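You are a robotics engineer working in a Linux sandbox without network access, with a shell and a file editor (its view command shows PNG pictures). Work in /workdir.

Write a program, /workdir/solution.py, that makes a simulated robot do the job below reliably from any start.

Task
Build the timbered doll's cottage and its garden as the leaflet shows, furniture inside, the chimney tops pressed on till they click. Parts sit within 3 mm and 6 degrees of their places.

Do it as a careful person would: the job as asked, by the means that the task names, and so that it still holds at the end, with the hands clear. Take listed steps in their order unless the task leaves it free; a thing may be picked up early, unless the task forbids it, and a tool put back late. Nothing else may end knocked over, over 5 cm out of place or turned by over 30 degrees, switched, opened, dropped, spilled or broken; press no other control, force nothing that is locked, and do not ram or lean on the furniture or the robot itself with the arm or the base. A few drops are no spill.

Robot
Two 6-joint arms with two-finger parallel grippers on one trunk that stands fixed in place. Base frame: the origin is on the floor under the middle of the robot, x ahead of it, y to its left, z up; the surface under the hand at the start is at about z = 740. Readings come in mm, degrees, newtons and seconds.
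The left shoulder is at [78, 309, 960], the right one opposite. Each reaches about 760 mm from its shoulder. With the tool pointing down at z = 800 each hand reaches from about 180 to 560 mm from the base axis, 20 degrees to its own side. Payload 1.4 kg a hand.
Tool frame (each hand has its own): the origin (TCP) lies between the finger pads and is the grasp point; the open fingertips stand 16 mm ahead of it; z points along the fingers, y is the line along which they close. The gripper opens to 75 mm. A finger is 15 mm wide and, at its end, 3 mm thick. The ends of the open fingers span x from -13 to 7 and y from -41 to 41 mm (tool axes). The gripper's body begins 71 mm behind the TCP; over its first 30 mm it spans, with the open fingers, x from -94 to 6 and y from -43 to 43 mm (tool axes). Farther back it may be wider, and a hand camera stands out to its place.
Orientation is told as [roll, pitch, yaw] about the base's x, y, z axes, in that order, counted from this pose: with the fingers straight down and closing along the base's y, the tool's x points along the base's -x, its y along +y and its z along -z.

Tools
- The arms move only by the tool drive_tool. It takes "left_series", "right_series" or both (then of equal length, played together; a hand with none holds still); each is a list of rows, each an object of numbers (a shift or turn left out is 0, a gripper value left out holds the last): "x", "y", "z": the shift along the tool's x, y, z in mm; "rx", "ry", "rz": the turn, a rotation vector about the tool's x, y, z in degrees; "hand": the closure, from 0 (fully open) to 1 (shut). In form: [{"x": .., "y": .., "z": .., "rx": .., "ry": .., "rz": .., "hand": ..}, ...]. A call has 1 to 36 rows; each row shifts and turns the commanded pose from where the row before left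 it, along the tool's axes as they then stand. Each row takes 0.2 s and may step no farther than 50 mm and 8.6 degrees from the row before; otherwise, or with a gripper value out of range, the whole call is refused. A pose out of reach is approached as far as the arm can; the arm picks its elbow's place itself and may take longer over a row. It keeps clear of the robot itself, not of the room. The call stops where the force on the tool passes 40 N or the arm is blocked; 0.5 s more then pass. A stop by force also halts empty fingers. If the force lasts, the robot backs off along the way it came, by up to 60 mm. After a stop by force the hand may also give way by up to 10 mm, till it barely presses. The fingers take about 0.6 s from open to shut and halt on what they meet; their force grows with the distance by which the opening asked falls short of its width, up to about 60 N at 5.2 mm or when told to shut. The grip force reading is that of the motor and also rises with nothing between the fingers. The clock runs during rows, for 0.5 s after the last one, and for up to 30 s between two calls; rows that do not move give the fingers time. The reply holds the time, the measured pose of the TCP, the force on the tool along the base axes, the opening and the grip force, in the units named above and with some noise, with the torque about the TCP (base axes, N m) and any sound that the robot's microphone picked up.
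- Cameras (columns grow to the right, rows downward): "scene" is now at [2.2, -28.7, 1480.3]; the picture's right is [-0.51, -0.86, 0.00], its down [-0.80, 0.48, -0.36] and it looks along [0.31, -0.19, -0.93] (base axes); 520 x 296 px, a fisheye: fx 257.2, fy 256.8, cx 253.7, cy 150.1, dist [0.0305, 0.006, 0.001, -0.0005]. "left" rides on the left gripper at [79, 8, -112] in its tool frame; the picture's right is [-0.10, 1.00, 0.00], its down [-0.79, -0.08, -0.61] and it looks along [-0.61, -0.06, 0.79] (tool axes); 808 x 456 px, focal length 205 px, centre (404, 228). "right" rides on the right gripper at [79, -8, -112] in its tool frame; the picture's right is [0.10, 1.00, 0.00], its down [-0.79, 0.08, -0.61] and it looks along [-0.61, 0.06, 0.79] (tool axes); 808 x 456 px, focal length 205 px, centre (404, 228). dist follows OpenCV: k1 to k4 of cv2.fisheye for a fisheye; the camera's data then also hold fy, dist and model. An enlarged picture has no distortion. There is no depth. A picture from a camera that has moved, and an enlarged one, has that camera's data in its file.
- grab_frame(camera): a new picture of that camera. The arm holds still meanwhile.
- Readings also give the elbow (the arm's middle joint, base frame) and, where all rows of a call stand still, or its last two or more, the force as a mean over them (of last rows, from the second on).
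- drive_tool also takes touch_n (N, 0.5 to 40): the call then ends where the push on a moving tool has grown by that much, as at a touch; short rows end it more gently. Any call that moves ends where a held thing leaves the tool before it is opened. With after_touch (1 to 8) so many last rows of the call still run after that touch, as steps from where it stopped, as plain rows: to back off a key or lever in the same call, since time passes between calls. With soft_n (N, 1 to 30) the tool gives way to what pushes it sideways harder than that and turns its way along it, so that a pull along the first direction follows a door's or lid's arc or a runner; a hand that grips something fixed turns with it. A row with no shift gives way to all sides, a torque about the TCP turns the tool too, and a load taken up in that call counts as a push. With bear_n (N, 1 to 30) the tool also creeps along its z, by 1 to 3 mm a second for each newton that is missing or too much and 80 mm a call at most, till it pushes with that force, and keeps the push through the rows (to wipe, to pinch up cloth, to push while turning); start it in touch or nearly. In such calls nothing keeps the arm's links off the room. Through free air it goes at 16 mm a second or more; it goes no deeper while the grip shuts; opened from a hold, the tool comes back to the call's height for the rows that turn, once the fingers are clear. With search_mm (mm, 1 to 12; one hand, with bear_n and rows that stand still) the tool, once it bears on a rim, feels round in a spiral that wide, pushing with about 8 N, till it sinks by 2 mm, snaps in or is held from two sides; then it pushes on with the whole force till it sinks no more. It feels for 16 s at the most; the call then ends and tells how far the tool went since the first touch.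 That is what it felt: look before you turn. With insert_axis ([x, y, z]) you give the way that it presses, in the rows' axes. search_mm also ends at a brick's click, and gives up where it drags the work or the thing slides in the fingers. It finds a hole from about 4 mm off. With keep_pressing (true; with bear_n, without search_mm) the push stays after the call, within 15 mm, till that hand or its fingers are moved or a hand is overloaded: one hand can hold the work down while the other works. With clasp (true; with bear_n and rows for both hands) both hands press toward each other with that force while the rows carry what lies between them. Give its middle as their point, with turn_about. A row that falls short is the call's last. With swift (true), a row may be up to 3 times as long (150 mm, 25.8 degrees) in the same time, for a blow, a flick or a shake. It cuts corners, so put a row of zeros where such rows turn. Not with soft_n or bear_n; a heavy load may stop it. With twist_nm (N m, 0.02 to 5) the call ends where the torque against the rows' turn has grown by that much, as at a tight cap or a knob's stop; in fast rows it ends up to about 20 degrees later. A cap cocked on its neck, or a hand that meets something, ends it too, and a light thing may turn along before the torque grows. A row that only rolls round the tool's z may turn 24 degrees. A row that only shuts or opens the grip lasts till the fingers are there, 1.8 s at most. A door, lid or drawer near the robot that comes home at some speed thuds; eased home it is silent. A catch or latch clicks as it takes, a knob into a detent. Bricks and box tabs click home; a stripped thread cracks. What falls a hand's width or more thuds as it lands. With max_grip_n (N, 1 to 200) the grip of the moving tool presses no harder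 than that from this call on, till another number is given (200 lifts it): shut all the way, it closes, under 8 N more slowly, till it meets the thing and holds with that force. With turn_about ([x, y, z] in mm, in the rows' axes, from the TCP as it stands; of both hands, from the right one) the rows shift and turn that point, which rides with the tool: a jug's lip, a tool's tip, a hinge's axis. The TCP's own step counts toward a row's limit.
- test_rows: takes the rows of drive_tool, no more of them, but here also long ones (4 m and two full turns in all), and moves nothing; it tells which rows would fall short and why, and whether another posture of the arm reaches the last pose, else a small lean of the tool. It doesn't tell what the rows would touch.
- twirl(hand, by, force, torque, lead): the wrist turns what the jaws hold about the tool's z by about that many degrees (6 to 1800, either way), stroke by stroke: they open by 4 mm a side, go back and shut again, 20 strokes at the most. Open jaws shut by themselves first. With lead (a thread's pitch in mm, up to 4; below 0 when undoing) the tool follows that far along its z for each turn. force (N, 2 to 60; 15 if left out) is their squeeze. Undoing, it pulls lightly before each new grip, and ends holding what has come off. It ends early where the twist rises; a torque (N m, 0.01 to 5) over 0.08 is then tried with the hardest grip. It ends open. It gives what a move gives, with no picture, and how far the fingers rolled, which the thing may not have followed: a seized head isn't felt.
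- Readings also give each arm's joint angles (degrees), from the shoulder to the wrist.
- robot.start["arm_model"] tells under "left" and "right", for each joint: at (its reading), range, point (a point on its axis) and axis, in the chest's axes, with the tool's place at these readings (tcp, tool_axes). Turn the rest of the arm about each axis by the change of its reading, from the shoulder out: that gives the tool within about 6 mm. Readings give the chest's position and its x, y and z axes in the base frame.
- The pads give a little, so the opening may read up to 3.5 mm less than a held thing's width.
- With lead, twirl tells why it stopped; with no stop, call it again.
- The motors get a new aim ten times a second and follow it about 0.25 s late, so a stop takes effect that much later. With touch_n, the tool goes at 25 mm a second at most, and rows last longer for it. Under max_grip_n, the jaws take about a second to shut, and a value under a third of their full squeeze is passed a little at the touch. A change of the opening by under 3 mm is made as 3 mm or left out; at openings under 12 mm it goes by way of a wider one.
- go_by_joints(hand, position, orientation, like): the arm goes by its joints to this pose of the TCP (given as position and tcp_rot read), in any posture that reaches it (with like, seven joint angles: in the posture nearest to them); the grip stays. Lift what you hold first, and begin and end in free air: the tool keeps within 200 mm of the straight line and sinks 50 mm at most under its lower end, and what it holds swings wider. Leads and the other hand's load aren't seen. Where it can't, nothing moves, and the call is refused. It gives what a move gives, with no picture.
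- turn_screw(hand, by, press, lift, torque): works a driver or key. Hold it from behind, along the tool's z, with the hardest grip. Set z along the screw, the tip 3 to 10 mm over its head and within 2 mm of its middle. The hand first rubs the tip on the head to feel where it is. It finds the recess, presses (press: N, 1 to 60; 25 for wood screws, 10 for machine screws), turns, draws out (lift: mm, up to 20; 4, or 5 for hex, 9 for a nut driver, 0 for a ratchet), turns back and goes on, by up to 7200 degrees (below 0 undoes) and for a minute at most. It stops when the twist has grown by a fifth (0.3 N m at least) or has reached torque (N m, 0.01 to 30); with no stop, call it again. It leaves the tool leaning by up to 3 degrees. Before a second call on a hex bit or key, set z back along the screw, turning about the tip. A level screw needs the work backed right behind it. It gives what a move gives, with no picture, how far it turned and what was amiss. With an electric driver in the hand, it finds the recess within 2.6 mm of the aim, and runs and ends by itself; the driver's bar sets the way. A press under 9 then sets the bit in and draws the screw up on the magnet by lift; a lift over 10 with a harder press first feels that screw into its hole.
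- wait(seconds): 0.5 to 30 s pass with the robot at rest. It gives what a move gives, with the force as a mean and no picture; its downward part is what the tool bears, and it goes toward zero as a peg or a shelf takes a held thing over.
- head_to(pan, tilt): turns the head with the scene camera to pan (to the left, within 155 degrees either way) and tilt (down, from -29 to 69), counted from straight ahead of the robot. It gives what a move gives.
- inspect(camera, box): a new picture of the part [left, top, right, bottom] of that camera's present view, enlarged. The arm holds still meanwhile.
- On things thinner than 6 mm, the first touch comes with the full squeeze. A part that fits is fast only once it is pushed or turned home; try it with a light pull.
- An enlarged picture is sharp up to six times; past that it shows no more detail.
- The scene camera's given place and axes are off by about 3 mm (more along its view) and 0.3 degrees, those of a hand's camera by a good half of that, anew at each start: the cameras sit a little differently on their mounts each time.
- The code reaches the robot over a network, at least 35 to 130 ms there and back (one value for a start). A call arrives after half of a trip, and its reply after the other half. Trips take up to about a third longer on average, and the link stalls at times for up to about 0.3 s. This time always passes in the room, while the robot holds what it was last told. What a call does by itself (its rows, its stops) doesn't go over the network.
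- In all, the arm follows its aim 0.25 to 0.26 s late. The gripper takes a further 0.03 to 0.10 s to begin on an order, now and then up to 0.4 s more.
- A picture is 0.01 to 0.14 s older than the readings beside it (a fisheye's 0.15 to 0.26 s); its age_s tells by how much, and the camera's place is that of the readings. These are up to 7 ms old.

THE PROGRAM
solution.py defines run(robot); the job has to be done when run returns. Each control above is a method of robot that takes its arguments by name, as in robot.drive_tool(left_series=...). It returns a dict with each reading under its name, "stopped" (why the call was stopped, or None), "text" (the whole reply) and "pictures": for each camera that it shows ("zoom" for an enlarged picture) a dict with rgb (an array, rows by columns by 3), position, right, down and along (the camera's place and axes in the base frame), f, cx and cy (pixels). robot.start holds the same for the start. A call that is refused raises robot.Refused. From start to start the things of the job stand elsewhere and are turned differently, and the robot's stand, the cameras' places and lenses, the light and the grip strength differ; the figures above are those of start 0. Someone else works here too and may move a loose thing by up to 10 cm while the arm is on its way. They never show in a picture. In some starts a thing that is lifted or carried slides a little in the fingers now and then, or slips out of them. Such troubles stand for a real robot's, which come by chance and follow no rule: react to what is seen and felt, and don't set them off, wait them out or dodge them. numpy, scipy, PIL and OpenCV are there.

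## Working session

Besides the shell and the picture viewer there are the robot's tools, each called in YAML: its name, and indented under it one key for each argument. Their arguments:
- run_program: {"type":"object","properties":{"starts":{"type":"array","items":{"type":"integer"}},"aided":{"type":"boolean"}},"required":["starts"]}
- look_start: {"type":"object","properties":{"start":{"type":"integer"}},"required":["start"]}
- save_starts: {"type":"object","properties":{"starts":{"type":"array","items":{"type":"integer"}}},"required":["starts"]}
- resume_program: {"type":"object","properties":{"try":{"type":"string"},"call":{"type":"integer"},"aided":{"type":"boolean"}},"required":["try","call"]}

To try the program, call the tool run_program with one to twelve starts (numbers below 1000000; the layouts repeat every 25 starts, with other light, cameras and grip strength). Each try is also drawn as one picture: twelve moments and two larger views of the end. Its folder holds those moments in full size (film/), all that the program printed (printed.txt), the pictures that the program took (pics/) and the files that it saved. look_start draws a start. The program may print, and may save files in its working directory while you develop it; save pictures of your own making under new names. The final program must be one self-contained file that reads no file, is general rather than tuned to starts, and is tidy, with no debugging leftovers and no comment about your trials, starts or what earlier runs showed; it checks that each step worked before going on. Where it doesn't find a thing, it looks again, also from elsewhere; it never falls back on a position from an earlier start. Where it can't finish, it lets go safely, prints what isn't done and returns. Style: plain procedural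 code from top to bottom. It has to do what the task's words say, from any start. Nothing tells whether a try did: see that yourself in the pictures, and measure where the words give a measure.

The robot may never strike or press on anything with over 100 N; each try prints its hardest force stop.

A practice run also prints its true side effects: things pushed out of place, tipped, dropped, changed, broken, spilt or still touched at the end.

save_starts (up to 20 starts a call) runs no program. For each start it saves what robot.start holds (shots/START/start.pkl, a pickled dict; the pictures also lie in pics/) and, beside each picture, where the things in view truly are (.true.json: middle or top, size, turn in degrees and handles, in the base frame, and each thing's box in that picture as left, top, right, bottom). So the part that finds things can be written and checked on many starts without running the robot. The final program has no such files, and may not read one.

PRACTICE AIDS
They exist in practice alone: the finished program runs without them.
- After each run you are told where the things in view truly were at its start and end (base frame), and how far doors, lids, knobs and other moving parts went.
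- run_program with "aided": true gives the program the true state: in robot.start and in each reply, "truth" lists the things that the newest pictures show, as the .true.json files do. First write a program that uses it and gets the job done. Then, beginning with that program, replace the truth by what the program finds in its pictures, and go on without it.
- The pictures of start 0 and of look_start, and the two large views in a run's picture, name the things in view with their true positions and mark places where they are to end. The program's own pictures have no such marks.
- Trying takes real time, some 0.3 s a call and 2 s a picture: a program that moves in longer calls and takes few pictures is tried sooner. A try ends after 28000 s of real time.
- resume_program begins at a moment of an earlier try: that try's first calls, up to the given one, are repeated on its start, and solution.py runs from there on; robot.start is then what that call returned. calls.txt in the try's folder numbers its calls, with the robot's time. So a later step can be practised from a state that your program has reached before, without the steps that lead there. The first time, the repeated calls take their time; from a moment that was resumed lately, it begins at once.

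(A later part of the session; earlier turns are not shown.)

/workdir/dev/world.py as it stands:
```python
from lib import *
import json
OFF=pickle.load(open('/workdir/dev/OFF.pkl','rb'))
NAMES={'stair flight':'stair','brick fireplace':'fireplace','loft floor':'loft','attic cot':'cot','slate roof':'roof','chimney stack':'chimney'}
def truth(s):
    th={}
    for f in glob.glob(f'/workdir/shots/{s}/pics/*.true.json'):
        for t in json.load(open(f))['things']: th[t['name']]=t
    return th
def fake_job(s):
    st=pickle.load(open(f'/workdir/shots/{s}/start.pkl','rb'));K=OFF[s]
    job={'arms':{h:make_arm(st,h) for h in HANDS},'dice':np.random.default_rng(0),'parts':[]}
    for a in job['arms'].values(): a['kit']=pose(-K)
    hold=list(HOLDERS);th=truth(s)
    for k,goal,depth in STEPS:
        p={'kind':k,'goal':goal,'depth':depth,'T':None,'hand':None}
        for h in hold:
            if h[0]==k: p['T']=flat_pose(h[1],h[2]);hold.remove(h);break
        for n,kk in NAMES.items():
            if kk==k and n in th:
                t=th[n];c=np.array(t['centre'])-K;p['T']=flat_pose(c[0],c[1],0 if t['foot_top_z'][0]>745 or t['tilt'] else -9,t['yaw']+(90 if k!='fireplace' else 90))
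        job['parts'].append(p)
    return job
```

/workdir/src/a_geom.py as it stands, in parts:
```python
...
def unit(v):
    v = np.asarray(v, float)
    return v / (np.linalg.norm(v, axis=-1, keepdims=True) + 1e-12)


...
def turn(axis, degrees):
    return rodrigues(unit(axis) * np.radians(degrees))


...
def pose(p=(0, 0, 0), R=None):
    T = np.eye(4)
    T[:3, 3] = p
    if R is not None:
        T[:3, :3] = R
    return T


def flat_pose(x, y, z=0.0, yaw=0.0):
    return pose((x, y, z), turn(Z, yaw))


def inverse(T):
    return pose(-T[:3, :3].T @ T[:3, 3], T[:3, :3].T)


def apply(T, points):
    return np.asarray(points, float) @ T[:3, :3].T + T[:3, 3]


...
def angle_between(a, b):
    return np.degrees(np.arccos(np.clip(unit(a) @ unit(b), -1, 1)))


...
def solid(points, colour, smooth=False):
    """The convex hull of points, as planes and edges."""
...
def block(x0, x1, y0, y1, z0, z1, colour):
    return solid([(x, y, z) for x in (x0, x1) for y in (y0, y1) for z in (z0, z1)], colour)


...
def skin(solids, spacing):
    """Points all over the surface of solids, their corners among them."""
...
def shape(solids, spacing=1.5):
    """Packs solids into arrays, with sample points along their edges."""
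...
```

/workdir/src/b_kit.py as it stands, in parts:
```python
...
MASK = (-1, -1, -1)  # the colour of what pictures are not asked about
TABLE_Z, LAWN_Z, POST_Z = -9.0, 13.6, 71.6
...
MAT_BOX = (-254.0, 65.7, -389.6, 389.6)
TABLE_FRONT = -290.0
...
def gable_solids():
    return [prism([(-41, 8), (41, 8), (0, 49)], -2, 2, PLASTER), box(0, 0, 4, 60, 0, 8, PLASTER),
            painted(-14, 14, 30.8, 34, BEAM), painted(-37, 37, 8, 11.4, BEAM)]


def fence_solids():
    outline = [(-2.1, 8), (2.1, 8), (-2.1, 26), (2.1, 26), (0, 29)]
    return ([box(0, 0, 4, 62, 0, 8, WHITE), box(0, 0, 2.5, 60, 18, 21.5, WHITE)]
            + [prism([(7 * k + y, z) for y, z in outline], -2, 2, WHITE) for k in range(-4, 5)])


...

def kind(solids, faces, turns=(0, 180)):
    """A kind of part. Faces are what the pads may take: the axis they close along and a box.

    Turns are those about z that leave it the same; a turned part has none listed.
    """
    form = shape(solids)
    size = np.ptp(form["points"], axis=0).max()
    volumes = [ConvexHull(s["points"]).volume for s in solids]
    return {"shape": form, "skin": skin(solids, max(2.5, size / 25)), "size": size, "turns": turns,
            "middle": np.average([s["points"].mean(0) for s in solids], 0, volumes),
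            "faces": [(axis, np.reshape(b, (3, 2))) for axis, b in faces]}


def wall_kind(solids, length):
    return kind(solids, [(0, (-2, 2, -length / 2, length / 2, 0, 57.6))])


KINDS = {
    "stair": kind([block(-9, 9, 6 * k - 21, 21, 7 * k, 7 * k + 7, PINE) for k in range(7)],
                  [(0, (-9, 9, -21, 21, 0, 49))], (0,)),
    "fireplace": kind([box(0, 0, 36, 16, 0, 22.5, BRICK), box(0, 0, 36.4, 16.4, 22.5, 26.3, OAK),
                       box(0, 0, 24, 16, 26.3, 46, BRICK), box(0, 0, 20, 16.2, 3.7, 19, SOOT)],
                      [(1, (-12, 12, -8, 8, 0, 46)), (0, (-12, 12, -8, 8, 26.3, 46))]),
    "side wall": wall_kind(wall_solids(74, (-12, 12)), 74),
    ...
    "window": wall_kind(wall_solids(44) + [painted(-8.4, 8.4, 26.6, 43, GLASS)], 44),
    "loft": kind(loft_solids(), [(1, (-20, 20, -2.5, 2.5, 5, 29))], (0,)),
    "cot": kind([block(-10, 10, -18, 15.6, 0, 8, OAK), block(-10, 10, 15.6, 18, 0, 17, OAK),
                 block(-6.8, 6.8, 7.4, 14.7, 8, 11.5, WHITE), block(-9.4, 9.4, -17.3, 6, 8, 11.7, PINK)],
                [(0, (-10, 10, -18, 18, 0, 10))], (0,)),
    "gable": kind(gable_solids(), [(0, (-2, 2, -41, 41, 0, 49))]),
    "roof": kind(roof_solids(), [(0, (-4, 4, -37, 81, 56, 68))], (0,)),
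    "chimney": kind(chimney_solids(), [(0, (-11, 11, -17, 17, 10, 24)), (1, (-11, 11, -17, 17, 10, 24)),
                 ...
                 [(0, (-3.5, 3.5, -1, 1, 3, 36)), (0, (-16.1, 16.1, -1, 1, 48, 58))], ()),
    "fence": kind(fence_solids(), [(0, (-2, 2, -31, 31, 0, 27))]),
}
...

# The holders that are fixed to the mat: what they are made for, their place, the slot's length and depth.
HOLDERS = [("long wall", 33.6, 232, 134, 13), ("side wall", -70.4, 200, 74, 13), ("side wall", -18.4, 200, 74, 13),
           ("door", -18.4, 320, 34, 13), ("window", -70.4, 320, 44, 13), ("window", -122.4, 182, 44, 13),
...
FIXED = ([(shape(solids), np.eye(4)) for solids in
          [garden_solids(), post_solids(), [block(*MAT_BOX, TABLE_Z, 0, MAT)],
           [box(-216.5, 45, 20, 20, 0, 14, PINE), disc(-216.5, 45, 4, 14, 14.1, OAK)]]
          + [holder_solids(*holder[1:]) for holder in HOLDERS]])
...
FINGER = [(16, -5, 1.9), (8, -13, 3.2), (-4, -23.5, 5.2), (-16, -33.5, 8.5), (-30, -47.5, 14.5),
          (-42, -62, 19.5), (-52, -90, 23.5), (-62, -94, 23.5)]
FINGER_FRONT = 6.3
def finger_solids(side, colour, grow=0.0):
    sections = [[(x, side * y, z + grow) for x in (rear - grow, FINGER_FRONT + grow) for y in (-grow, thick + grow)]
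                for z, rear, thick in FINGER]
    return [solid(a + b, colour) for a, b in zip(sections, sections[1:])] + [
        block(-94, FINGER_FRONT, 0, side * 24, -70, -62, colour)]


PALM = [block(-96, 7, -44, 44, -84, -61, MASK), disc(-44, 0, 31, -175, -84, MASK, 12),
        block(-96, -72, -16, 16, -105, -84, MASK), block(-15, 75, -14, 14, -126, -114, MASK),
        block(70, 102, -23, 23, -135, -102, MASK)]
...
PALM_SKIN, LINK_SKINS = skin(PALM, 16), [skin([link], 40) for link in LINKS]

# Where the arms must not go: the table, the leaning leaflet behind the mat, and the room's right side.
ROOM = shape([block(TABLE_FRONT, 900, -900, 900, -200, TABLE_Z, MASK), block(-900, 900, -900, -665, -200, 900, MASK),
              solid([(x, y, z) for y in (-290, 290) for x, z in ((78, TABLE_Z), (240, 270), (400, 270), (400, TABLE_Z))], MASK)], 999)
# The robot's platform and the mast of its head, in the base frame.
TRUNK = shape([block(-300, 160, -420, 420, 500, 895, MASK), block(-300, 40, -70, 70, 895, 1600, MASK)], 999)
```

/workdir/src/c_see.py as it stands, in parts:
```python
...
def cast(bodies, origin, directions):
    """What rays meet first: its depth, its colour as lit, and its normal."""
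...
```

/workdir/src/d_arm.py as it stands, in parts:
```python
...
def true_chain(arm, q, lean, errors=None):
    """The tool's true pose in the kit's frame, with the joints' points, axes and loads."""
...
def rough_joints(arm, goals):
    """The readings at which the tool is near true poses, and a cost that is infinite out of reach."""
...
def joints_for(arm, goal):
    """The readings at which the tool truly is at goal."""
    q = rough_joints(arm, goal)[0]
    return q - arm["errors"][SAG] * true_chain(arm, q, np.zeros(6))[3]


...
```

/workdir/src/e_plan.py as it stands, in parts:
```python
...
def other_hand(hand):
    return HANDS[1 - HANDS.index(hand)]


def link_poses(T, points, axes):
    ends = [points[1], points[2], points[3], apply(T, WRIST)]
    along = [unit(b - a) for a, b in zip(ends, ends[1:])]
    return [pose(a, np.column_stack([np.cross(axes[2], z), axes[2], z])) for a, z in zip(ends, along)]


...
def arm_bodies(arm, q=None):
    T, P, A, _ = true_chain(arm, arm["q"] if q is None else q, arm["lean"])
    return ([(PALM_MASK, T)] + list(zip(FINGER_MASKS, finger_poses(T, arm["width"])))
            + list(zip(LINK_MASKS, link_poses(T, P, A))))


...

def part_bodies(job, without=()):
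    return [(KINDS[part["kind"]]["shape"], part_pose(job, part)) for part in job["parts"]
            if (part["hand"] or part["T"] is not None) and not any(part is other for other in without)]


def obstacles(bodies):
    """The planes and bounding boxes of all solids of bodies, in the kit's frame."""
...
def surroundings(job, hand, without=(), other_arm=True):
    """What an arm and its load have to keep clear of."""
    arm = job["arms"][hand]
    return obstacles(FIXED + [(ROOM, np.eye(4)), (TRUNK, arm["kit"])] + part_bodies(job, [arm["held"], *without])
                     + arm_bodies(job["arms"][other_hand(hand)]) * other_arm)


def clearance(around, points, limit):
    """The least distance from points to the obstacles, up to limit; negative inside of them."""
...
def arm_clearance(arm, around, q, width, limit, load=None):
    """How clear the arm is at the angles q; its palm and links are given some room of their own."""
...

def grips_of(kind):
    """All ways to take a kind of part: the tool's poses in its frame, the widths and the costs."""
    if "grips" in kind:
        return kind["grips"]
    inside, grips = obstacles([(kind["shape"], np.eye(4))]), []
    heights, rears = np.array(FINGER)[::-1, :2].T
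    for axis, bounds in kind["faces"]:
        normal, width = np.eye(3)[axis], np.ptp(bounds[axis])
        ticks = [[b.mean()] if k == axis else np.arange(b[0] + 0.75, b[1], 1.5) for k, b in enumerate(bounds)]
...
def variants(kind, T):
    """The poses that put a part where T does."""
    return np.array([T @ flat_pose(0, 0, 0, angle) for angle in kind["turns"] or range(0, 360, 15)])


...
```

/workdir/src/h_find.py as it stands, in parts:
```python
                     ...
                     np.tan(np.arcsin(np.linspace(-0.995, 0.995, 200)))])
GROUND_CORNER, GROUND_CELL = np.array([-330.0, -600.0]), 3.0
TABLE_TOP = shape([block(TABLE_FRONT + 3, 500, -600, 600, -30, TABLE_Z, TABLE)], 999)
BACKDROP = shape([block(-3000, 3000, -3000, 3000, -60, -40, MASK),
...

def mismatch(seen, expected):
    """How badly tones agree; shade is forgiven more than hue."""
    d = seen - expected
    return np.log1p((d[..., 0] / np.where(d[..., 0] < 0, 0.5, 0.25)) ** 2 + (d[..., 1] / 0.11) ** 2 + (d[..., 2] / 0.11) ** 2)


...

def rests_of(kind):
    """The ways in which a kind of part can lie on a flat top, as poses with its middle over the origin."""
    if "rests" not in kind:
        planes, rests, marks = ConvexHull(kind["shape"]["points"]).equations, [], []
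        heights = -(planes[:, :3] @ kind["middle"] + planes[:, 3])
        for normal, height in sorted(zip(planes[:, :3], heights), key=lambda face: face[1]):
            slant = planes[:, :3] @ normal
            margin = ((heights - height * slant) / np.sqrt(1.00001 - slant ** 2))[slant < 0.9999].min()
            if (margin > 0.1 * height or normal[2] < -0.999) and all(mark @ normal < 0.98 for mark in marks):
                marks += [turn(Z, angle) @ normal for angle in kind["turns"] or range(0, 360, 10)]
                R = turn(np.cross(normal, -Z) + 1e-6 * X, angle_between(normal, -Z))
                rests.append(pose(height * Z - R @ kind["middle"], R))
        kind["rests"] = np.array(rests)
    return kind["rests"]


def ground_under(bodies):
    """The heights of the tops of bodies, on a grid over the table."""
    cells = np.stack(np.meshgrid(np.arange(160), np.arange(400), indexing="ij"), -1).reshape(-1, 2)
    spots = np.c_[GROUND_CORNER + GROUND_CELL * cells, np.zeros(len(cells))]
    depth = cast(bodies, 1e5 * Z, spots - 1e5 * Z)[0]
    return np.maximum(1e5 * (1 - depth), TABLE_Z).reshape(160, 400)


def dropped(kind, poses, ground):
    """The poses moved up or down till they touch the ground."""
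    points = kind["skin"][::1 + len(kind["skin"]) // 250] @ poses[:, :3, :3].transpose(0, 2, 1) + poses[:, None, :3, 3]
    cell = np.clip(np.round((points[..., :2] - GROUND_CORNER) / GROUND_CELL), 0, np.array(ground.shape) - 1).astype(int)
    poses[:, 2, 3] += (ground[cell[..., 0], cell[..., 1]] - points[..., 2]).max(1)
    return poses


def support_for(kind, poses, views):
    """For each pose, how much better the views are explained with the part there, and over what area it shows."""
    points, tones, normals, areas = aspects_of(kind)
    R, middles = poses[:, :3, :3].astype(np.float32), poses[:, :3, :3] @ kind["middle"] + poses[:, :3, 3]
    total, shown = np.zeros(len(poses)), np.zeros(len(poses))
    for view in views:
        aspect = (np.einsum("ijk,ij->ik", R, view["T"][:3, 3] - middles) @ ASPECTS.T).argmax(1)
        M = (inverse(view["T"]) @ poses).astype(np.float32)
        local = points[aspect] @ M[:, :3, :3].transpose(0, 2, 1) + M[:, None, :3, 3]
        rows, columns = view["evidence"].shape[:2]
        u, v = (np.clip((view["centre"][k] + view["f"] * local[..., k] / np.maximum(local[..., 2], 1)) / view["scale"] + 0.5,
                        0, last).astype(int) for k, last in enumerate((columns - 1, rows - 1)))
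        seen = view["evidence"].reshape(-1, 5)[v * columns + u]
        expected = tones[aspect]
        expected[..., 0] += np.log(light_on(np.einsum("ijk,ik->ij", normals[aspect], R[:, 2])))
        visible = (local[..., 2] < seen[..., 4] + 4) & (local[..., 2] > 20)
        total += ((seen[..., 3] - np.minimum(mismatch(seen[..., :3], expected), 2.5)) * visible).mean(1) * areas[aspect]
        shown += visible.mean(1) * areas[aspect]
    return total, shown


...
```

View /workdir/v/a.png

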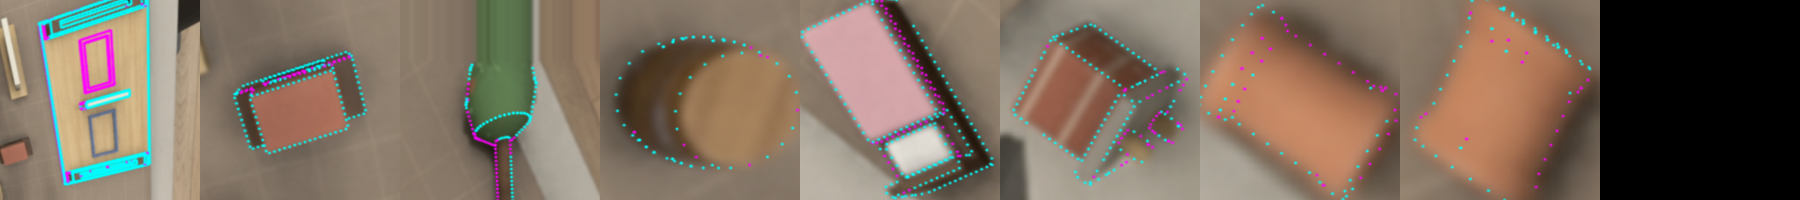

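```bash
cd /workdir
python3 - <<'E'
p='/workdir/src/e_plan.py';s=open(p).read()
i=s.index('def grips_of(kind):')
open(p,'w').write(s[:i].rstrip()+'\n')
p='/workdir/src/b_kit.py';s=open(p).read()
s=s.replace('''    return kind(solids, [(0, (-2, 2, -length / 2, length / 2, 0, 57.6))])''','''    return kind(solids, [(axis, (-2, 2, -length / 2, length / 2, 0, 57.6)) for axis in (0, 2)])''')
s=s.replace('''                  [(0, (-9, 9, -21, 21, 0, 49))], (0,)),''','''                  [(0, (-9, 9, -21, 21, 0, 49)), (1, (-9, 9, 15, 21, 42, 49)), (1, (-9, 9, -21, 21, 0, 7)),
                   (2, (-9, 9, 15, 21, 0, 49))], (0,)),''')
s=s.replace('''[(1, (-12, 12, -8, 8, 0, 46)), (0, (-12, 12, -8, 8, 26.3, 46))]),''','''[(1, (-12, 12, -8, 8, 0, 46)), (0, (-12, 12, -8, 8, 26.3, 46)), (0, (-18, 18, -8, 8, 0, 26.3)),
                       (2, (-12, 12, -8, 8, 0, 46))]),''')
s=s.replace('''[(1, (-20, 20, -2.5, 2.5, 5, 29))], (0,)),''','''[(1, (-20, 20, -2.5, 2.5, 5, 29)), (2, (-48, 48, -60, 60, 0, 5))], (0,)),''')
s=s.replace('''[(0, (-10, 10, -18, 18, 0, 10))], (0,)),''','''[(0, (-10, 10, -18, 18, 0, 10)), (1, (-10, 10, -18, 18, 0, 8)), (1, (-10, 10, 15.6, 18, 10, 17)),
                 (2, (-9, 9, -17, 6, 0, 11.7))], (0,)),''')
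s=s.replace('''kind(gable_solids(), [(0, (-2, 2, -41, 41, 0, 49))]),''','''kind(gable_solids(), [(0, (-2, 2, -41, 41, 0, 49)), (1, (-2, 2, -30, 30, 0, 8)), (2, (-2, 2, -3, 3, 0, 49))]),''')
s=s.replace('''[(0, (-4, 4, -37, 81, 56, 68))], (0,)),''','''[(0, (-4, 4, -37, 81, 56, 68)), (1, (-5, 5, -53, -43, 69.4, 76)),
                                 (1, (-10, 10, -59, -37, 52, 69.4)), (0, (-10, 10, -59, -37, 52, 69.4))], (0,)),''')
s=s.replace('''kind(fence_solids(), [(0, (-2, 2, -31, 31, 0, 27))]),''','''kind(fence_solids(), [(0, (-2, 2, -31, 31, 0, 27)), (1, (-2, 2, -31, 31, 0, 8)), (2, (-2, 2, -29, 29, 0, 29))]),''')
open(p,'w').write(s)
E
cat > src/e_route.py <<'E'


# ---------------------------------------------------------------------------
# Grips, and routes from where a part is to where it belongs
# ---------------------------------------------------------------------------

GROUND_CORNER, GROUND_SIZE = np.array([-400, -650]), np.array([600, 1300])  # of the height map, in cells of 1 mm
MARGINS, MARGIN_COSTS = (1, 2, 4, 7), np.array([np.inf, 3.0, 1.2, 0.4, 0.0])
LEANS = (0, -6, 6, -10, 10, -14, 14)  # by which the pads may be out of plumb where the arm cannot reach otherwise
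BACK_OFF = 35.0
TABLE_COST, HANDOVER_COST = 6.0, 8.0


def ground_under(bodies, ground):
    """A height map with bodies added."""
    ground = ground.copy()
    for form, T in bodies:
        corners = apply(T, form["points"])[:, :2] - GROUND_CORNER
        (x0, y0), (x1, y1) = np.clip([corners.min(0), corners.max(0) + 1], 0, GROUND_SIZE).astype(int)
        spots = np.mgrid[x0:x1, y0:y1, :1].reshape(3, -1).T + np.r_[GROUND_CORNER + 0.5, 0]
        tops = 1e5 * (1 - cast([(form, T)], 1e5 * Z, spots - 1e5 * Z)[0])
        ground[x0:x1, y0:y1] = np.maximum(ground[x0:x1, y0:y1], tops.reshape(x1 - x0, y1 - y0))
    return ground


def ground_of(job, without=()):
    if "ground" not in job:
        job["ground"] = ground_under(FIXED + [(LEAFLET, np.eye(4))], np.full(GROUND_SIZE, TABLE_Z, np.float32))
        job["ground"][:max(0, int(job["arms"]["left"]["kit"][0, 3] + PLATFORM[0] - GROUND_CORNER[0]))] = PLATFORM[1]
    return ground_under(part_bodies(job, list(without) + [part for part in job["parts"] if part["hand"]]), job["ground"])


def cells_of(points):
    """Where points lie in a flattened height map."""
    x, y = (np.clip(points[..., k] - GROUND_CORNER[k], 0, GROUND_SIZE[k] - 1).astype(np.int32) for k in (0, 1))
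    return x * np.int32(GROUND_SIZE[1]) + y


def widened(ground):
    """The height map grown by each of the margins."""
    return [cv2.dilate(ground, cv2.getStructuringElement(cv2.MORPH_ELLIPSE, (2 * r + 1, 2 * r + 1))).ravel() + 0.7 * r - 0.4
            for r in MARGINS]


def spread_out(poses, points):
    """Points, alike or each pose's own, as all the poses place them."""
    poses = poses.astype(np.float32)
    return points.astype(np.float32) @ np.swapaxes(poses[..., :3, :3], -1, -2) + poses[..., None, :3, 3]


def hand_distance(points, width, slack):
    """How far points in the tool's frame are from a hand that closes to width from slack a side wider."""
    x, y, z = points[..., 0], np.abs(points[..., 1]) - width / 2, points[..., 2]
    heights, rears, thicks = np.array(FINGER)[::-1].T
    finger = np.maximum.reduce([z - 16, x - FINGER_FRONT, 0.7 * (np.interp(z, heights, rears) - x),
                                y - slack - np.interp(z, heights, thicks), 5 * (0.9 - y)])
    palm = np.maximum.reduce([z + 56, np.abs(points[..., 1]) - 50, -102 - x, x - 108, np.minimum(x - 12, z + 96)])
    return np.minimum(finger, palm)


def grips_of(kind):
    """All ways to take a kind of part: the tool's poses in its frame, the widths, the costs and the pads' middles."""
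    if "grips" in kind:
        return kind["grips"]
    planes, grips = kind["shape"]["planes"], []
    heights, rears, _ = np.array(FINGER)[::-1].T
    for axis, bounds in kind["faces"]:
        normal, extent = np.eye(3)[axis], np.ptp(bounds, axis=1)
        width, narrow = extent[axis], np.delete(extent, axis).min() < 14
        ticks = [[b.mean()] if k == axis else np.arange(b[0] + 0.75, b[1], 1.5) for k, b in enumerate(bounds)]
        face = np.stack(np.meshgrid(*ticks), -1).reshape(-1, 3)
        for side in (1, -1):
            surface = face + side * normal * (width / 2 - 0.2)
            face = face[(surface @ planes[..., :3].transpose(0, 2, 1) + planes[:, None, :, 3]).max(2).min(0) < 0.8]
        pitch = np.clip(extent / 8, 3, 12)
        spots = np.unique(np.round((face - bounds.mean(1)) / pitch), axis=0) * pitch + bounds.mean(1)
        for angle in range(0, 360, 10):
            for side in (1, -1):
                z = turn(normal, angle) @ np.roll(normal, 1)
                R = np.column_stack([np.cross(side * normal, z), side * normal, z])
                tips = np.concatenate([spots - ahead * z for ahead in ((9, 12, 14.5) if narrow else (9,))])
                x, _, depth = np.moveaxis((face - tips[:, None]) @ R, -1, 0)
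                inset = np.minimum.reduce([16 - depth, depth + 17, FINGER_FRONT - x, 0.7 * (x - np.interp(depth, heights, rears))])
                weight = np.clip(inset / 4, 0, 1)
                keep = (weight.sum(1) > 2.5) & (depth.min(1) > -45)
                weight, tips, swallowed = weight[keep], tips[keep], -depth[keep].min(1)
                area = weight.sum(1)
                pad = weight @ face / area[:, None]
                span = (weight @ (face ** 2).sum(1) / area - (pad ** 2).sum(1)) + 0.5
                cost = (12 / span + 8 / area + np.linalg.norm((pad - kind["middle"])[:, :2], axis=1) / 18
                        + np.maximum(0, swallowed - 5) / 40)
                G = np.tile(pose(R=R), (len(tips), 1, 1))
                G[:, :3, 3] = tips
                room = hand_distance((kind["skin"] - tips[:, None]) @ R, width, 6).min(1, initial=9)
                cost = cost + np.clip((3 - room) / 1.5, 0, None) ** 2
                keep = (room > 0.9) & (cost < 7)
                grips.append((G[keep], np.full(keep.sum(), width), cost[keep], pad[keep]))
    columns = [np.concatenate(column) for column in zip(*grips)]
    best = np.argsort(columns[2] + np.random.default_rng(0).exponential(1.5, len(columns[2])))[:2500]
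    kind["grips"] = dict(zip(("G", "width", "cost", "pad"), (column[best] for column in columns)))
    return kind["grips"]


def variants(kind, T):
    """The poses that put a part where T does."""
    return np.array([T @ flat_pose(0, 0, 0, angle) for angle in kind["turns"] or range(0, 360, 15)])


def leaned(tools, pads, degrees):
    """Tool poses turned about the pads, so that the line they close along is out of level."""
    R = Rotation.from_rotvec(unit(np.cross(tools[:, :3, 1], Z)) * np.radians(degrees)).as_matrix()
    tools = tools.copy()
    tools[:, :3, :3], tools[:, :3, 3] = R @ tools[:, :3, :3], pads + np.einsum("ijk,ik->ij", R, tools[:, :3, 3] - pads)
    return tools


def reach_costs(arm, tools, rise):
    """What speaks against tool poses for the arm itself, which also has to rise and back off from them."""
    cost = np.full(len(tools), np.inf)
    k = np.flatnonzero((tools[:, 2, 2] < 0.2) & (np.abs(tools[:, 2, 1]) < 0.55) & ((tools[:, 2] @ HAND_CORNERS.T).min(1) > TABLE_Z))
    cost[k] = (np.arccos(np.clip(-tools[k, 2, 2], -1, 1)) / 0.9) ** 2 + 4 * tools[k, 2, 1] ** 2
    for before, after in ((0, 0), (rise, 0), (0, -BACK_OFF)):
        cost[k] += rough_joints(arm, pose(before * Z) @ tools[k] @ pose(after * Z))[1] / 3
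        k = k[np.isfinite(cost[k])]
    return cost


def room_costs(tools, widths, grounds):
    """What speaks against tool poses in a height map's surroundings."""
    level = np.zeros(len(tools), int)
    k = np.arange(len(tools))
    for points, least in ((PALM_SWEEP, len(MARGINS)), (FINGER_SWEEP, 1)):
        local = points if least > 1 else points + np.sign(points[:, 1:2]) * widths[k, None, None] / 2 * Y
        placed = spread_out(tools[k], local)
        cells, level[:] = cells_of(placed), 0
        level[k] = least - 1 + sum((placed[..., 2] > ground[cells]).all(1) for ground in grounds[least - 1:])
        k = np.flatnonzero(level >= least)
    return MARGIN_COSTS[level]


def stances(arm, grips, poses, rise, grounds=None, leans=LEANS[:1]):
    """For each grip the least cost of holding a part at one of the poses, which pose that is, and the lean."""
    tools = (poses[None] @ grips["G"][:, None]).reshape(-1, 4, 4)
    pads = spread_out(poses, grips["pad"]).transpose(1, 0, 2).reshape(-1, 3)
    widths, cost, lean = np.repeat(grips["width"], len(poses)), np.full(len(tools), np.inf), np.zeros(len(tools))
    for degrees in leans:
        k = np.flatnonzero(np.isinf(cost) & (tools[:, 2, 2] < 0.2) & (np.abs(tools[:, 2, 1]) < (0.1 if degrees else 1)))
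        if len(k):
            tried = leaned(tools[k], pads[k], degrees)
            cost[k], lean[k] = reach_costs(arm, tried, rise) + (degrees != 0) * (2 + abs(degrees) / 4), degrees
            tools[k] = np.where(np.isfinite(cost[k])[:, None, None], tried, tools[k])
    if grounds is not None:
        k = np.flatnonzero(np.isfinite(cost))
        for some in np.array_split(k, len(k) // 500 + 1):
            cost[some] += room_costs(tools[some], widths[some], grounds)
    which = cost.reshape(-1, len(poses)).argmin(1)
    best = np.arange(len(which)) * len(poses) + which
    return {"cost": cost[best], "T": poses[which], "lean": lean[best], "tool": tools[best]}


def resting_places(job, kind, ground):
    """Free places on the mat where a part can be put down in between."""
    rests = [rest for rest in rests_of(kind, 0.25) if rest[2, 3] + kind["middle"] @ rest[2, :3] > 4]
    if not rests:
        return np.zeros((0, 4, 4))
    dice, count = job["dice"], 1500
    middle = (job["arms"]["left"]["kit"] @ [380, 0, 0, 1])[:2]
    spots = dice.uniform((MAT_BOX[0], middle[1] - 330), (MAT_BOX[1], middle[1] + 330), (count, 2))
    poses = np.array([flat_pose(*spot, 0, dice.uniform(0, 360)) @ rests[dice.integers(len(rests))] for spot in spots])
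    cells = cells_of(spread_out(poses, kind["skin"][::1 + len(kind["skin"]) // 300]))
    off_mat = np.uint8(np.abs(ground) > 0.5)
    room = cv2.distanceTransform(1 - off_mat, cv2.DIST_L2, 3).ravel()[cells].min(1)
    order = np.argsort(np.linalg.norm(spots - middle, axis=1) / 12 - np.minimum(room, 30) + dice.uniform(0, 12, count))
    return poses[order[room[order] > 6][:70]]


def handover_costs(kind, grips):
    """For each pair of grips, what speaks against two hands having them at once, and the part's turn between them."""
    turns = np.array([flat_pose(0, 0, 0, angle) for angle in kind["turns"] or (0, 90, 180, 270)])
    between = np.linalg.inv(grips["G"])[:, None, None] @ turns[None, None] @ grips["G"][None, :, None]
    room = np.full(between.shape[:3], -1.0)
    a, b, c = np.nonzero(between[..., 2, 2] < 0.5)
    for some in np.array_split(np.arange(len(a)), len(a) // 2000 + 1):
        points = HAND_OUTLINE + np.sign(HAND_OUTLINE[:, 1:2]) * (grips["width"][b[some], None, None] / 2) * Y
        room[a[some], b[some], c[some]] = hand_distance(spread_out(between[a[some], b[some], c[some]], points),
                                                        grips["width"][a[some], None], 6).min(1)
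    room = np.minimum(room, room.transpose(1, 0, 2)[..., -np.arange(len(turns))])
    cost = np.where(room > 3, np.clip((9 - room) / 4, 0, None) ** 2, np.inf)
    return cost.min(2), turns[cost.argmin(2)]


def meeting_pose(job, giver, given, taken):
    """A pose in the air at which a part can pass from one grip to another, or None."""
    arms = job["arms"][giver], job["arms"][other_hand(giver)]
    poses = np.tile(np.eye(4), (4000, 1, 1))
    poses[:, :3, :3] = Rotation.from_quat(job["dice"].normal(size=(len(poses), 4))).as_matrix()
    poses[:, :3, 3] = apply(arms[0]["kit"], job["dice"].uniform((330, -120, 930), (480, 120, 1050), (len(poses), 3)))
    cost = sum(rough_joints(arm, poses @ G @ pose(-back * Z))[1] / 2 + (poses @ G)[:, 2, 2] / 2
               for arm, G in zip(arms, (given, taken)) for back in (0, 60))
    for k in np.argsort(cost)[:25]:
        if np.isfinite(cost[k]):
            q = [rough_joints(arm, poses[k] @ G)[0] for arm, G in zip(arms, (given, taken))]
            arounds = [surroundings(job, arm["hand"], other_arm=False) for arm in arms]
            links = obstacles(arm_bodies(arms[0], q[0])[3:])
            if (all(arm_clearance(arm, around, angles, 30, 30) >= 25 for arm, around, angles in zip(arms, arounds, q))
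                    and arm_clearance(arms[1], links, q[1], 30, 20) >= 15):
                return poses[k]
    return None


def some_of(grips, k):
    return {name: column[k] for name, column in grips.items()}


def rise_at(part, T):
    """How far a part at T has to be lifted to be well free."""
    return 25 + (part["depth"] if gap(T, part["goal"])[0] < part["depth"] + 5 else 13)


def arm_fits(job, part, hand, tool):
    """Whether the arm's links are clear with its tool there."""
    arm = job["arms"][hand]
    T, P, A, _ = true_chain(arm, joints_for(arm, tool), np.zeros(6))
    around = surroundings(job, hand, [part], other_arm=False)
    return all(clearance(around, apply(L, link), 15) > 12 for L, link in zip(link_poses(T, P, A), LINK_SKINS))


def next_leg(job, part):
    """The best next thing to do with a part: to "take" it, or else to bring it to the "goal", "table" or other "hand"."""
    kind, arms = KINDS[part["kind"]], [job["arms"][hand] for hand in HANDS]
    ground = ground_of(job, [part])
    grounds, grips = widened(ground), grips_of(kind)
    goals, goal_leans = variants(kind, goal_of(job, part)), LEANS[:1 + 6 * kind["may lean"]]

    def at_goal(grips):
        return [stances(arm, grips, goals, part["depth"] + 25, grounds, goal_leans) for arm in arms]

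    if part["hand"]:
        held = {"G": inverse(part["in hand"])[None], "width": np.array([part["width"]]), "cost": np.zeros(1), "pad": part["pad"][None]}
        ends = at_goal(held)
        h = HANDS.index(part["hand"])
        if ends[h]["cost"][0] < part["expected"] + 2 and arm_fits(job, part, HANDS[h], ends[h]["tool"][0]):
            return dict(some_of(ends[h], 0), to="goal")
        grips = {name: np.concatenate([held[name], grips[name]]) for name in grips}
        start = np.full((2, len(grips["G"])), np.inf)
        start[h, 0] = 0
    else:
        picks = [stances(arm, grips, variants(kind, part["T"]), rise_at(part, part["T"]), grounds, LEANS) for arm in arms]
        start = np.array([pick["cost"] for pick in picks]) + grips["cost"]
    ends = at_goal(grips)
    end = np.array([stance["cost"] for stance in ends])
    places, table, pair, few = [], np.zeros((0,) + end.shape), np.zeros((0, 0)), np.zeros(0, int)
    if (start + end).min() > start.min() + (end + grips["cost"]).min() + TABLE_COST or np.isinf(start + end).all():
        noise = job["dice"].exponential(1.5, end.shape[1])
        ranked = [np.argsort(cost + noise)[:np.isfinite(cost).sum()] for cost in [*start, *(end + grips["cost"])]]
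        many, few = (np.unique(np.concatenate([order[:count] for order in ranked])) for count in (200, 45))
        places = resting_places(job, kind, ground)
        table = np.full((len(places),) + end.shape, np.inf)
        for m, place in enumerate(places):
            for h, arm in enumerate(arms):
                table[m, h, many] = stances(arm, some_of(grips, many), variants(kind, place)[::1 + 2 * (not kind["turns"])], 40)["cost"]
        pair, pair_turns = handover_costs(kind, some_of(grips, few))
    checked = {}
    for _ in range(150):
        to_go = end
        for _ in range(2):
            onward = to_go + grips["cost"]
            by_table = table + (table + onward).min((1, 2), keepdims=True) + TABLE_COST
            by_hand = np.full(end.shape + (len(few),), np.inf)
            by_hand[:, few] = pair + onward[::-1, None, few] + HANDOVER_COST
            options = np.array([end, by_table.min(0, initial=np.inf), by_hand.min(2, initial=np.inf)])
            to_go = options.min(0)
        h, g = np.unravel_index((start + to_go).argmin(), end.shape)
        if np.isinf(start[h, g] + to_go[h, g]):
            break
        way = options[:, h, g].argmin()
        if way == 0:
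            leg = dict(some_of(ends[h], g), to="goal")
            if not arm_fits(job, part, HANDS[h], leg["tool"]):
                end[h, g] = np.inf
                continue
        elif way == 1:
            m = by_table[:, h, g].argmin()
            if m not in checked:
                checked[m] = [stances(arm, some_of(grips, many), variants(kind, places[m]), 40, grounds) for arm in arms]
                table[m][:, many] = [stance["cost"] for stance in checked[m]]
                continue
            leg = dict(some_of(checked[m][h], np.searchsorted(many, g)), to="table")
            if not arm_fits(job, part, HANDS[h], leg["tool"]):
                table[m, h, g] = np.inf
                continue
        else:
            a, b = np.searchsorted(few, g), by_hand[h, g].argmin()
            leg = dict(some_of(grips, few[b]), to="hand", turn=pair_turns[a, b], expected=end[1 - h, few[b]])
            leg["T"] = meeting_pose(job, HANDS[h], grips["G"][g], leg["turn"] @ leg["G"])
            if leg["T"] is None:
                pair[a, b] = np.inf
                continue
        if part["hand"]:
            return leg
        if arm_fits(job, part, HANDS[h], picks[h]["tool"][g]):
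            return {**some_of(picks[h], g), **some_of(grips, g), "to": "take", "hand": HANDS[h], "then": leg,
                    "total": start[h, g] + to_go[h, g], "expected": end[h, g] if way == 0 else -np.inf}
        start[h, g] = np.inf
    return None
E
python3 - <<'E'
p='/workdir/src/b_kit.py';s=open(p).read()
s=s.replace('''def kind(solids, faces, turns=(0, 180)):''','''def kind(solids, faces, turns=(0, 180), may_lean=False):''')
s=s.replace('''"size": size, "turns": turns,
''','''"size": size, "turns": turns, "may lean": may_lean,
''')
s=s.replace("for axis in (0, 2)])","for axis in (0, 2)], may_lean=True)")
s=s.replace('''
# Where the arms must not go''','''HAND_CORNERS = np.array([[x, side * y, z, 1] for side in (-1, 1) for x, y, z in
                         ((6, 4, 16), (-5, 4, 16), (-94, 40, -58), (100, 22, -104), (-44, 45, -200))])
FINGER_SWEEP = np.concatenate([skin(finger_solids(1, MASK)[k:k + 2], spacing) for k, spacing in ((0, 3.5), (2, 7), (4, 11))])
FINGER_SWEEP[:, 1] += np.where(FINGER_SWEEP[:, 1] > 0.5, 3, 0.1)
FINGER_SWEEP = np.r_[FINGER_SWEEP, FINGER_SWEEP * [1, -1, 1]]
PALM_SWEEP = np.r_[PALM_SKIN, skin(PALM, 40) - 35 * Z]
HAND_OUTLINE = np.array([(x, side * y, z) for side in (-1, 1) for z in (16, 10, 4, -3, -10, -18, -27, -38, -50, -62)
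                         for x in np.linspace(np.interp(z, *np.array(FINGER)[::-1, :2].T), FINGER_FRONT, 3)
                         for y in (0.1, 6 + np.interp(z, *np.array(FINGER)[::-1, ::2].T))]
                        + [(x, y, z) for x, z in ((-96, -84), (-75, -175), (7, -84), (102, -102), (102, -135), (60, -114)) for y in (-20, 20)])

# Where the arms must not go''')
s=s.replace('''ROOM = shape([block(TABLE_FRONT, 900, -900, 900, -200, TABLE_Z, MASK), block(-900, 900, -900, -665, -200, 900, MASK),
              solid([(x, y, z) for y in (-290, 290) for x, z in ((78, TABLE_Z), (240, 270), (400, 270), (400, TABLE_Z))], MASK)], 999)''',
'''EASEL = solid([(x, y, z) for y in (-290, 290) for x, z in ((78, TABLE_Z), (240, 270), (400, 270), (400, TABLE_Z))], MASK)
LEAFLET = shape([EASEL], 999)
ROOM = shape([block(TABLE_FRONT, 900, -900, 900, -200, TABLE_Z, MASK), block(-900, 900, -900, -665, -200, 900, MASK), EASEL], 999)''')
s=s.replace('''TRUNK = shape(''','''PLATFORM = (160, 146)  # how far ahead it ends, and how high it stands over the mat
TRUNK = shape(''')
open(p,'w').write(s)
p='/workdir/src/e_plan.py';s=open(p).read()
s=s.replace('''def part_bodies(job''','''def goal_of(job, part):
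    """Where a part belongs, given how the part that takes it has come to sit."""
    if part["kind"] not in BEARERS:
        return part["goal"]
    bearer = bearer_of(job, part)
    nominal = min(variants(KINDS[bearer["kind"]], bearer["goal"]), key=lambda T: gap(T, bearer["T"])[1])
    return bearer["T"] @ inverse(nominal) @ part["goal"]


def bearer_of(job, part):
    return next((other for other in job["parts"] if other["kind"] == BEARERS.get(part["kind"])), None)


def part_bodies(job''')
open(p,'w').write(s)
p='/workdir/src/b_kit.py';s=open(p).read()
s=s.replace('''
# The holders that are fixed''','''BEARERS = {"cot": "loft", "gable": "loft", "roof": "loft", "chimney": "roof", "pot": "chimney"}
CLICKING = ("chimney", "pot")

# The holders that are fixed''')
open(p,'w').write(s)
p='/workdir/src/h_find.py';s=open(p).read()
s=s.replace('GROUND_CORNER, GROUND_CELL = np.array([-330.0, -600.0]), 3.0\n','')
a=s.index('def ground_under');b=s.index('def support_for')
s=s[:a]+'''def dropped(kind, poses, ground):
    """The poses moved up or down till they touch the ground."""
    points = spread_out(poses, kind["skin"][::1 + len(kind["skin"]) // 250])
    poses[:, 2, 3] += (ground.ravel()[cells_of(points)] - points[..., 2]).max(1)
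    return poses


'''+s[b:]
a=s.index('def rests_of');b=s.index('def dropped')
s=s[:a]+'''def rests_of(kind, firmness=0.1):
    """The ways in which a kind of part lies on a flat top without tipping, as poses with its middle over the origin."""
    planes, rests, marks = ConvexHull(kind["shape"]["points"]).equations, [], []
    heights = -(planes[:, :3] @ kind["middle"] + planes[:, 3])
    for normal, height in sorted(zip(planes[:, :3], heights), key=lambda face: face[1]):
        slant = planes[:, :3] @ normal
        margin = ((heights - height * slant) / np.sqrt(1.00001 - slant ** 2))[slant < 0.9999].min()
        rolls = not kind["turns"] and abs(normal[2]) < 0.5
        if margin > (0.1 if rolls else firmness) * height and all(mark @ normal < 0.98 for mark in marks):
            marks += [turn(Z, angle) @ normal for angle in kind["turns"] or range(0, 360, 10)]
            R = turn(np.cross(normal, -Z) + 1e-6 * X, angle_between(normal, -Z))
            rests.append(pose(height * Z - R @ kind["middle"], R))
    return np.array(rests)


'''+s[b:]
open(p,'w').write(s)
E
cat > dev/f6.py <<'E'
from world import *
t=time.time()
for k,K in KINDS.items():
    g=grips_of(K);print(k,len(g['G']),dict(zip(*[x.tolist() for x in np.unique(g['width'].round(1),return_counts=True)])),'min %.2f'%g['cost'].min(),'%.1f'%(time.time()-t))
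print(len(FINGER_SWEEP),len(PALM_SWEEP),len(HAND_OUTLINE))
E
python3 dev/f6.py
```

```text
stair 2500 {18: 1301, 42: 855, 49: 344} min 0.27 1.1
fireplace 2500 {16.0: 979, 24.0: 98, 36.0: 813, 46.0: 610} min 0.30 2.1
side wall 2500 {4.0: 1511, 57.6: 989} min 0.43 2.6
long wall 2500 {4.0: 1324, 57.6: 1176} min 0.51 3.2
door 2500 {4.0: 1752, 57.6: 748} min 0.28 3.6
window 2500 {4.0: 1668, 57.6: 832} min 0.24 4.0
loft 2492 {5.0: 2492} min 0.31 5.1
cot 2500 {11.7: 423, 20.0: 1361, 36.0: 716} min 0.31 5.5
gable 2500 {4: 2500} min 0.30 5.7
roof 2500 {8.0: 1646, 10.0: 8, 20.0: 846} min 0.52 6.6
chimney 2500 {20: 720, 22: 1198, 34: 582} min 0.33 6.8
pot 892 {12: 892} min 1.44 6.8
barrel 892 {21.2: 892} min 1.44 6.9
tree 1250 {7.0: 806, 32.2: 444} min 0.69 6.9
fence 2500 {4: 2053, 29: 447} min 0.33 7.2
506 287 132
```

```bash
cd /workdir && python3 - <<'E'
p='/workdir/src/e_route.py';s=open(p).read()
s=s.replace('''    planes, grips = kind["shape"]["planes"], []
''','''    planes, grips, dice = kind["shape"]["planes"], [], np.random.default_rng(0)
''')
s=s.replace('''    for axis, bounds in kind["faces"]:
        normal, extent''','''    for rank, (axis, bounds) in enumerate(kind["faces"]):
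        normal, extent''')
s=s.replace("(weight.sum(1) > 2.5)","(weight.sum(1) > 1)")
s=s.replace('''                cost = (12 / span + 8 / area + ''','''                cost = (12 / (span + 1) + 8 / (area + 1) + ''').replace(".sum(1)) + 0.5\n",".sum(1))\n").replace("span = (weight @ (face ** 2).sum(1) / area - (pad ** 2).sum(1))","span = weight @ (face ** 2).sum(1) / area - (pad ** 2).sum(1)")
s=s.replace('''                keep = (room > 0.9) & (cost < 7)
                grips.append((G[keep], np.full(keep.sum(), width), cost[keep], pad[keep]))
    columns = [np.concatenate(column) for column in zip(*grips)]
    best = np.argsort(columns[2] + np.random.default_rng(0).exponential(1.5, len(columns[2])))[:2500]
    kind["grips"] = dict(zip(("G", "width", "cost", "pad"), (column[best] for column in columns)))
''','''                keep = np.flatnonzero((room > 0.9) & (cost < 14))
                keep = keep[np.argsort(cost[keep] + dice.random(len(keep)))[:7 if z[2] > 0.2 else 12 if rank else 45]]
                grips.append((G[keep], np.full(len(keep), width), cost[keep], pad[keep]))
    kind["grips"] = dict(zip(("G", "width", "cost", "pad"), (np.concatenate(column) for column in zip(*grips))))
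''')
open(p,'w').write(s)
E
python3 dev/f6.py
cat > dev/f7.py <<'E'
from world import *
def tilt(T): return np.degrees(np.arccos(-T[2,2]))
for s in map(int,sys.argv[1:]):
    job=fake_job(s);print('start',s,OFF[s]);dice=np.random.default_rng(s)
    for p in job['parts']:
        if p['T'] is None:
            K=KINDS[p['kind']];g=ground_of(job);rest=rests_of(K)[0] if p['kind'] in('pot','tree') else np.eye(4)
            while True:
                T=flat_pose(dice.uniform(-270,50),dice.uniform(-440,440),0,dice.uniform(0,360))@rest
                pts=apply(T,K['skin']);h=cv2.dilate(g,np.ones((25,25))).ravel()[cells_of(pts)]
                if h.max()<1: p['T']=dropped(K,T[None],g)[0];break
    for p in job['parts']:
        t=time.time();L=next_leg(job,p);t=time.time()-t
        if L is None: print('  %-10s NONE'%p['kind'],p['T'][:3,3],'%.1fs'%t)
        else:
            n=L['then'];print('  %-10s %5s w%4.1f tilt %2.0f lean %3.0f -> %-5s'%(p['kind'],L['hand'],L['width'],tilt(L['tool']),L['lean'],n['to']),('tilt %2.0f lean %3.0f'%(tilt(n['tool']),n['lean']) if n['to']!='hand' else ' '*16),'total %.1f (%.1f %.1f) %.1fs'%(L['total'],L['cost'],L['expected'],t),p['T'][:2,3].round())
        p['T']=p['goal']
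E
python3 dev/f7.py 0 5
```

```text
stair 3871 {6: 193, 18: 2100, 42: 714, 49: 864} min 0.27 1.4
fireplace 4193 {16.0: 2100, 24.0: 515, 36.0: 714, 46.0: 864} min 0.29 2.6
side wall 2964 {4.0: 2100, 57.6: 864} min 0.42 3.1
long wall 2847 {4.0: 1983, 57.6: 864} min 0.51 3.8
door 2964 {4.0: 2100, 57.6: 864} min 0.28 4.1
window 2964 {4.0: 2100, 57.6: 864} min 0.24 4.5
loft 1967 {5.0: 1967} min 0.30 5.7
cot 3597 {2.4: 137, 11.7: 646, 20.0: 2100, 36.0: 714} min 0.31 6.2
gable 2493 {4: 1990, 49: 406, 60: 97} min 0.30 6.4
roof 1685 {8.0: 1269, 10.0: 87, 20.0: 329} min 0.51 7.5
chimney 2391 {20: 337, 22: 1340, 34: 714} min 0.33 7.7
pot 814 {12: 814} min 1.35 7.7
barrel 814 {21.2: 814} min 1.35 7.7
tree 1114 {7.0: 558, 32.2: 556} min 0.66 7.8
fence 3678 {4: 2100, 29: 864, 62: 714} min 0.32 8.2
506 287 132
start 0 [594.35 -80.   749.  ]
  stair       left w18.0 tilt  0 lean   0 -> table tilt  0 lean   0 total 12.4 (0.5 -inf) 0.9s [-190.  406.]
  fireplace   left w16.0 tilt  0 lean   0 -> table tilt  0 lean   0 total 7.3 (0.4 -inf) 0.9s [-80. 384.]
  long wall  NONE [ 33.6 232.    0. ] 0.8s
  side wall  right w 4.0 tilt 40 lean  -6 -> goal  tilt 40 lean   0 total 6.2 (1.2 0.6) 0.6s [-70. 200.]
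  side wall   left w 4.0 tilt 40 lean   0 -> goal  tilt 40 lean   0 total 2.4 (0.8 0.9) 0.2s [-18. 200.]
  door        left w 4.0 tilt 50 lean   6 -> goal  tilt 50 lean   6 total 13.2 (0.7 7.8) 0.5s [-18. 320.]
  window      left w 4.0 tilt 50 lean   0 -> goal  tilt 51 lean  14 total 9.3 (0.9 7.3) 0.6s [-70. 320.]
  window     right w 4.0 tilt 50 lean   0 -> goal  tilt 50 lean   0 total 3.2 (0.9 1.3) 0.2s [-122.  182.]
  loft       right w 5.0 tilt 30 lean   0 -> goal  tilt 30 lean   0 total 1.2 (0.5 0.3) 1.3s [-202.  235.]
  cot        right w20.0 tilt 10 lean   0 -> table tilt 10 lean   0 total 14.9 (0.9 -inf) 0.7s [-263. -331.]
  gable      right w 4.0 tilt 40 lean   0 -> goal  tilt 40 lean   0 total 1.8 (0.3 0.6) 0.3s [-126. -215.]
  gable      right w 4.0 tilt 30 lean   0 -> goal  tilt 30 lean   0 total 1.0 (0.3 0.3) 0.1s [ -74. -215.]
  roof       right w10.0 tilt 30 lean   0 -> goal  tilt 30 lean   0 total 8.9 (8.2 0.3) 1.2s [   6. -250.]
  chimney    right w34.0 tilt 30 lean   0 -> goal  tilt 30 lean   0 total 1.9 (1.0 0.5) 0.4s [-204. -359.]
  pot        right w12.0 tilt 31 lean   0 -> goal  tilt 60 lean   0 total 10.5 (5.1 2.0) 0.2s [  12. -410.]
  pot         left w12.0 tilt 12 lean   0 -> goal  tilt 80 lean   0 total 6.9 (2.8 3.6) 0.2s [-113.  350.]
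  barrel     right w21.2 tilt 30 lean   0 -> goal  tilt 30 lean   0 total 3.2 (2.1 0.7) 0.3s [-162. -308.]
  tree        left w32.2 tilt  8 lean   0 -> goal  tilt 70 lean   0 total 5.7 (3.5 2.1) 0.2s [-277.  142.]
  fence      right w 4.0 tilt 10 lean   0 -> goal  tilt 10 lean   0 total 1.0 (0.8 0.2) 0.5s [-156.   55.]
  fence      right w 4.0 tilt  0 lean   0 -> goal  tilt  0 lean   0 total 0.8 (0.8 0.0) 0.1s [-156.  -55.]
start 5 [444.35 -80.   749.  ]
  stair       left w18.0 tilt 20 lean   0 -> goal  tilt 20 lean   0 total 0.9 (0.6 0.2) 0.1s [ 19. 356.]
  fireplace   left w16.0 tilt 30 lean   0 -> goal  tilt 30 lean   0 total 1.1 (0.4 0.4) 0.2s [-19. 272.]
  long wall   left w 4.0 tilt 40 lean   0 -> goal  tilt 40 lean   0 total 2.5 (1.3 0.6) 0.2s [ 34. 232.]
  side wall  right w 4.0 tilt 20 lean   0 -> goal  tilt 20 lean   0 total 0.9 (0.6 0.2) 0.2s [-70. 200.]
  side wall   left w 4.0 tilt 10 lean   0 -> goal  tilt 10 lean   0 total 0.9 (0.7 0.1) 0.2s [-18. 200.]
  door        left w 4.0 tilt 20 lean   0 -> goal  tilt 20 lean   0 total 2.1 (1.4 0.6) 0.2s [-18. 320.]
  window      left w 4.0 tilt 30 lean   0 -> goal  tilt 30 lean   0 total 1.3 (0.6 0.3) 0.2s [-70. 320.]
  window     right w 4.0 tilt 10 lean   0 -> goal  tilt 10 lean   0 total 1.2 (0.7 0.4) 0.2s [-122.  182.]
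  loft       right w 5.0 tilt 20 lean   0 -> goal  tilt 20 lean   0 total 1.3 (0.8 0.2) 0.1s [-211.  190.]
  cot        right w20.0 tilt  0 lean   0 -> goal  tilt  0 lean   0 total 2.5 (1.8 0.8) 0.1s [ -57. -367.]
  gable      right w 4.0 tilt 10 lean   0 -> goal  tilt 10 lean   0 total 0.7 (0.5 0.2) 0.1s [-126. -215.]
  gable      right w 4.0 tilt 10 lean   0 -> goal  tilt 10 lean   0 total 0.5 (0.5 0.0) 0.1s [ -74. -215.]
  roof       right w 8.0 tilt 10 lean   0 -> goal  tilt 10 lean   0 total 0.9 (0.7 0.1) 0.1s [   6. -250.]
  chimney    right w22.0 tilt 20 lean   0 -> goal  tilt 20 lean   0 total 1.0 (0.6 0.3) 0.1s [-173. -336.]
  pot        right w12.0 tilt 12 lean   0 -> goal  tilt 80 lean   0 total 6.7 (3.4 2.8) 0.2s [-183. -399.]
  pot        right w12.0 tilt 12 lean   0 -> goal  tilt 80 lean   0 total 8.3 (3.4 3.6) 0.2s [-143. -393.]
  barrel     right w21.2 tilt 50 lean   0 -> goal  tilt 50 lean   0 total 6.5 (4.6 0.9) 0.2s [-131.  417.]
  tree        left w32.2 tilt 27 lean   0 -> goal  tilt 50 lean   0 total 4.8 (3.5 0.9) 0.2s [-231.  322.]
  fence      right w 4.0 tilt  0 lean   0 -> goal  tilt  0 lean   0 total 0.8 (0.8 0.0) 0.2s [-156.   55.]
  fence      right w 4.0 tilt  0 lean   0 -> goal  tilt  0 lean   0 total 0.8 (0.8 0.0) 0.2s [-156.  -55.]
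```

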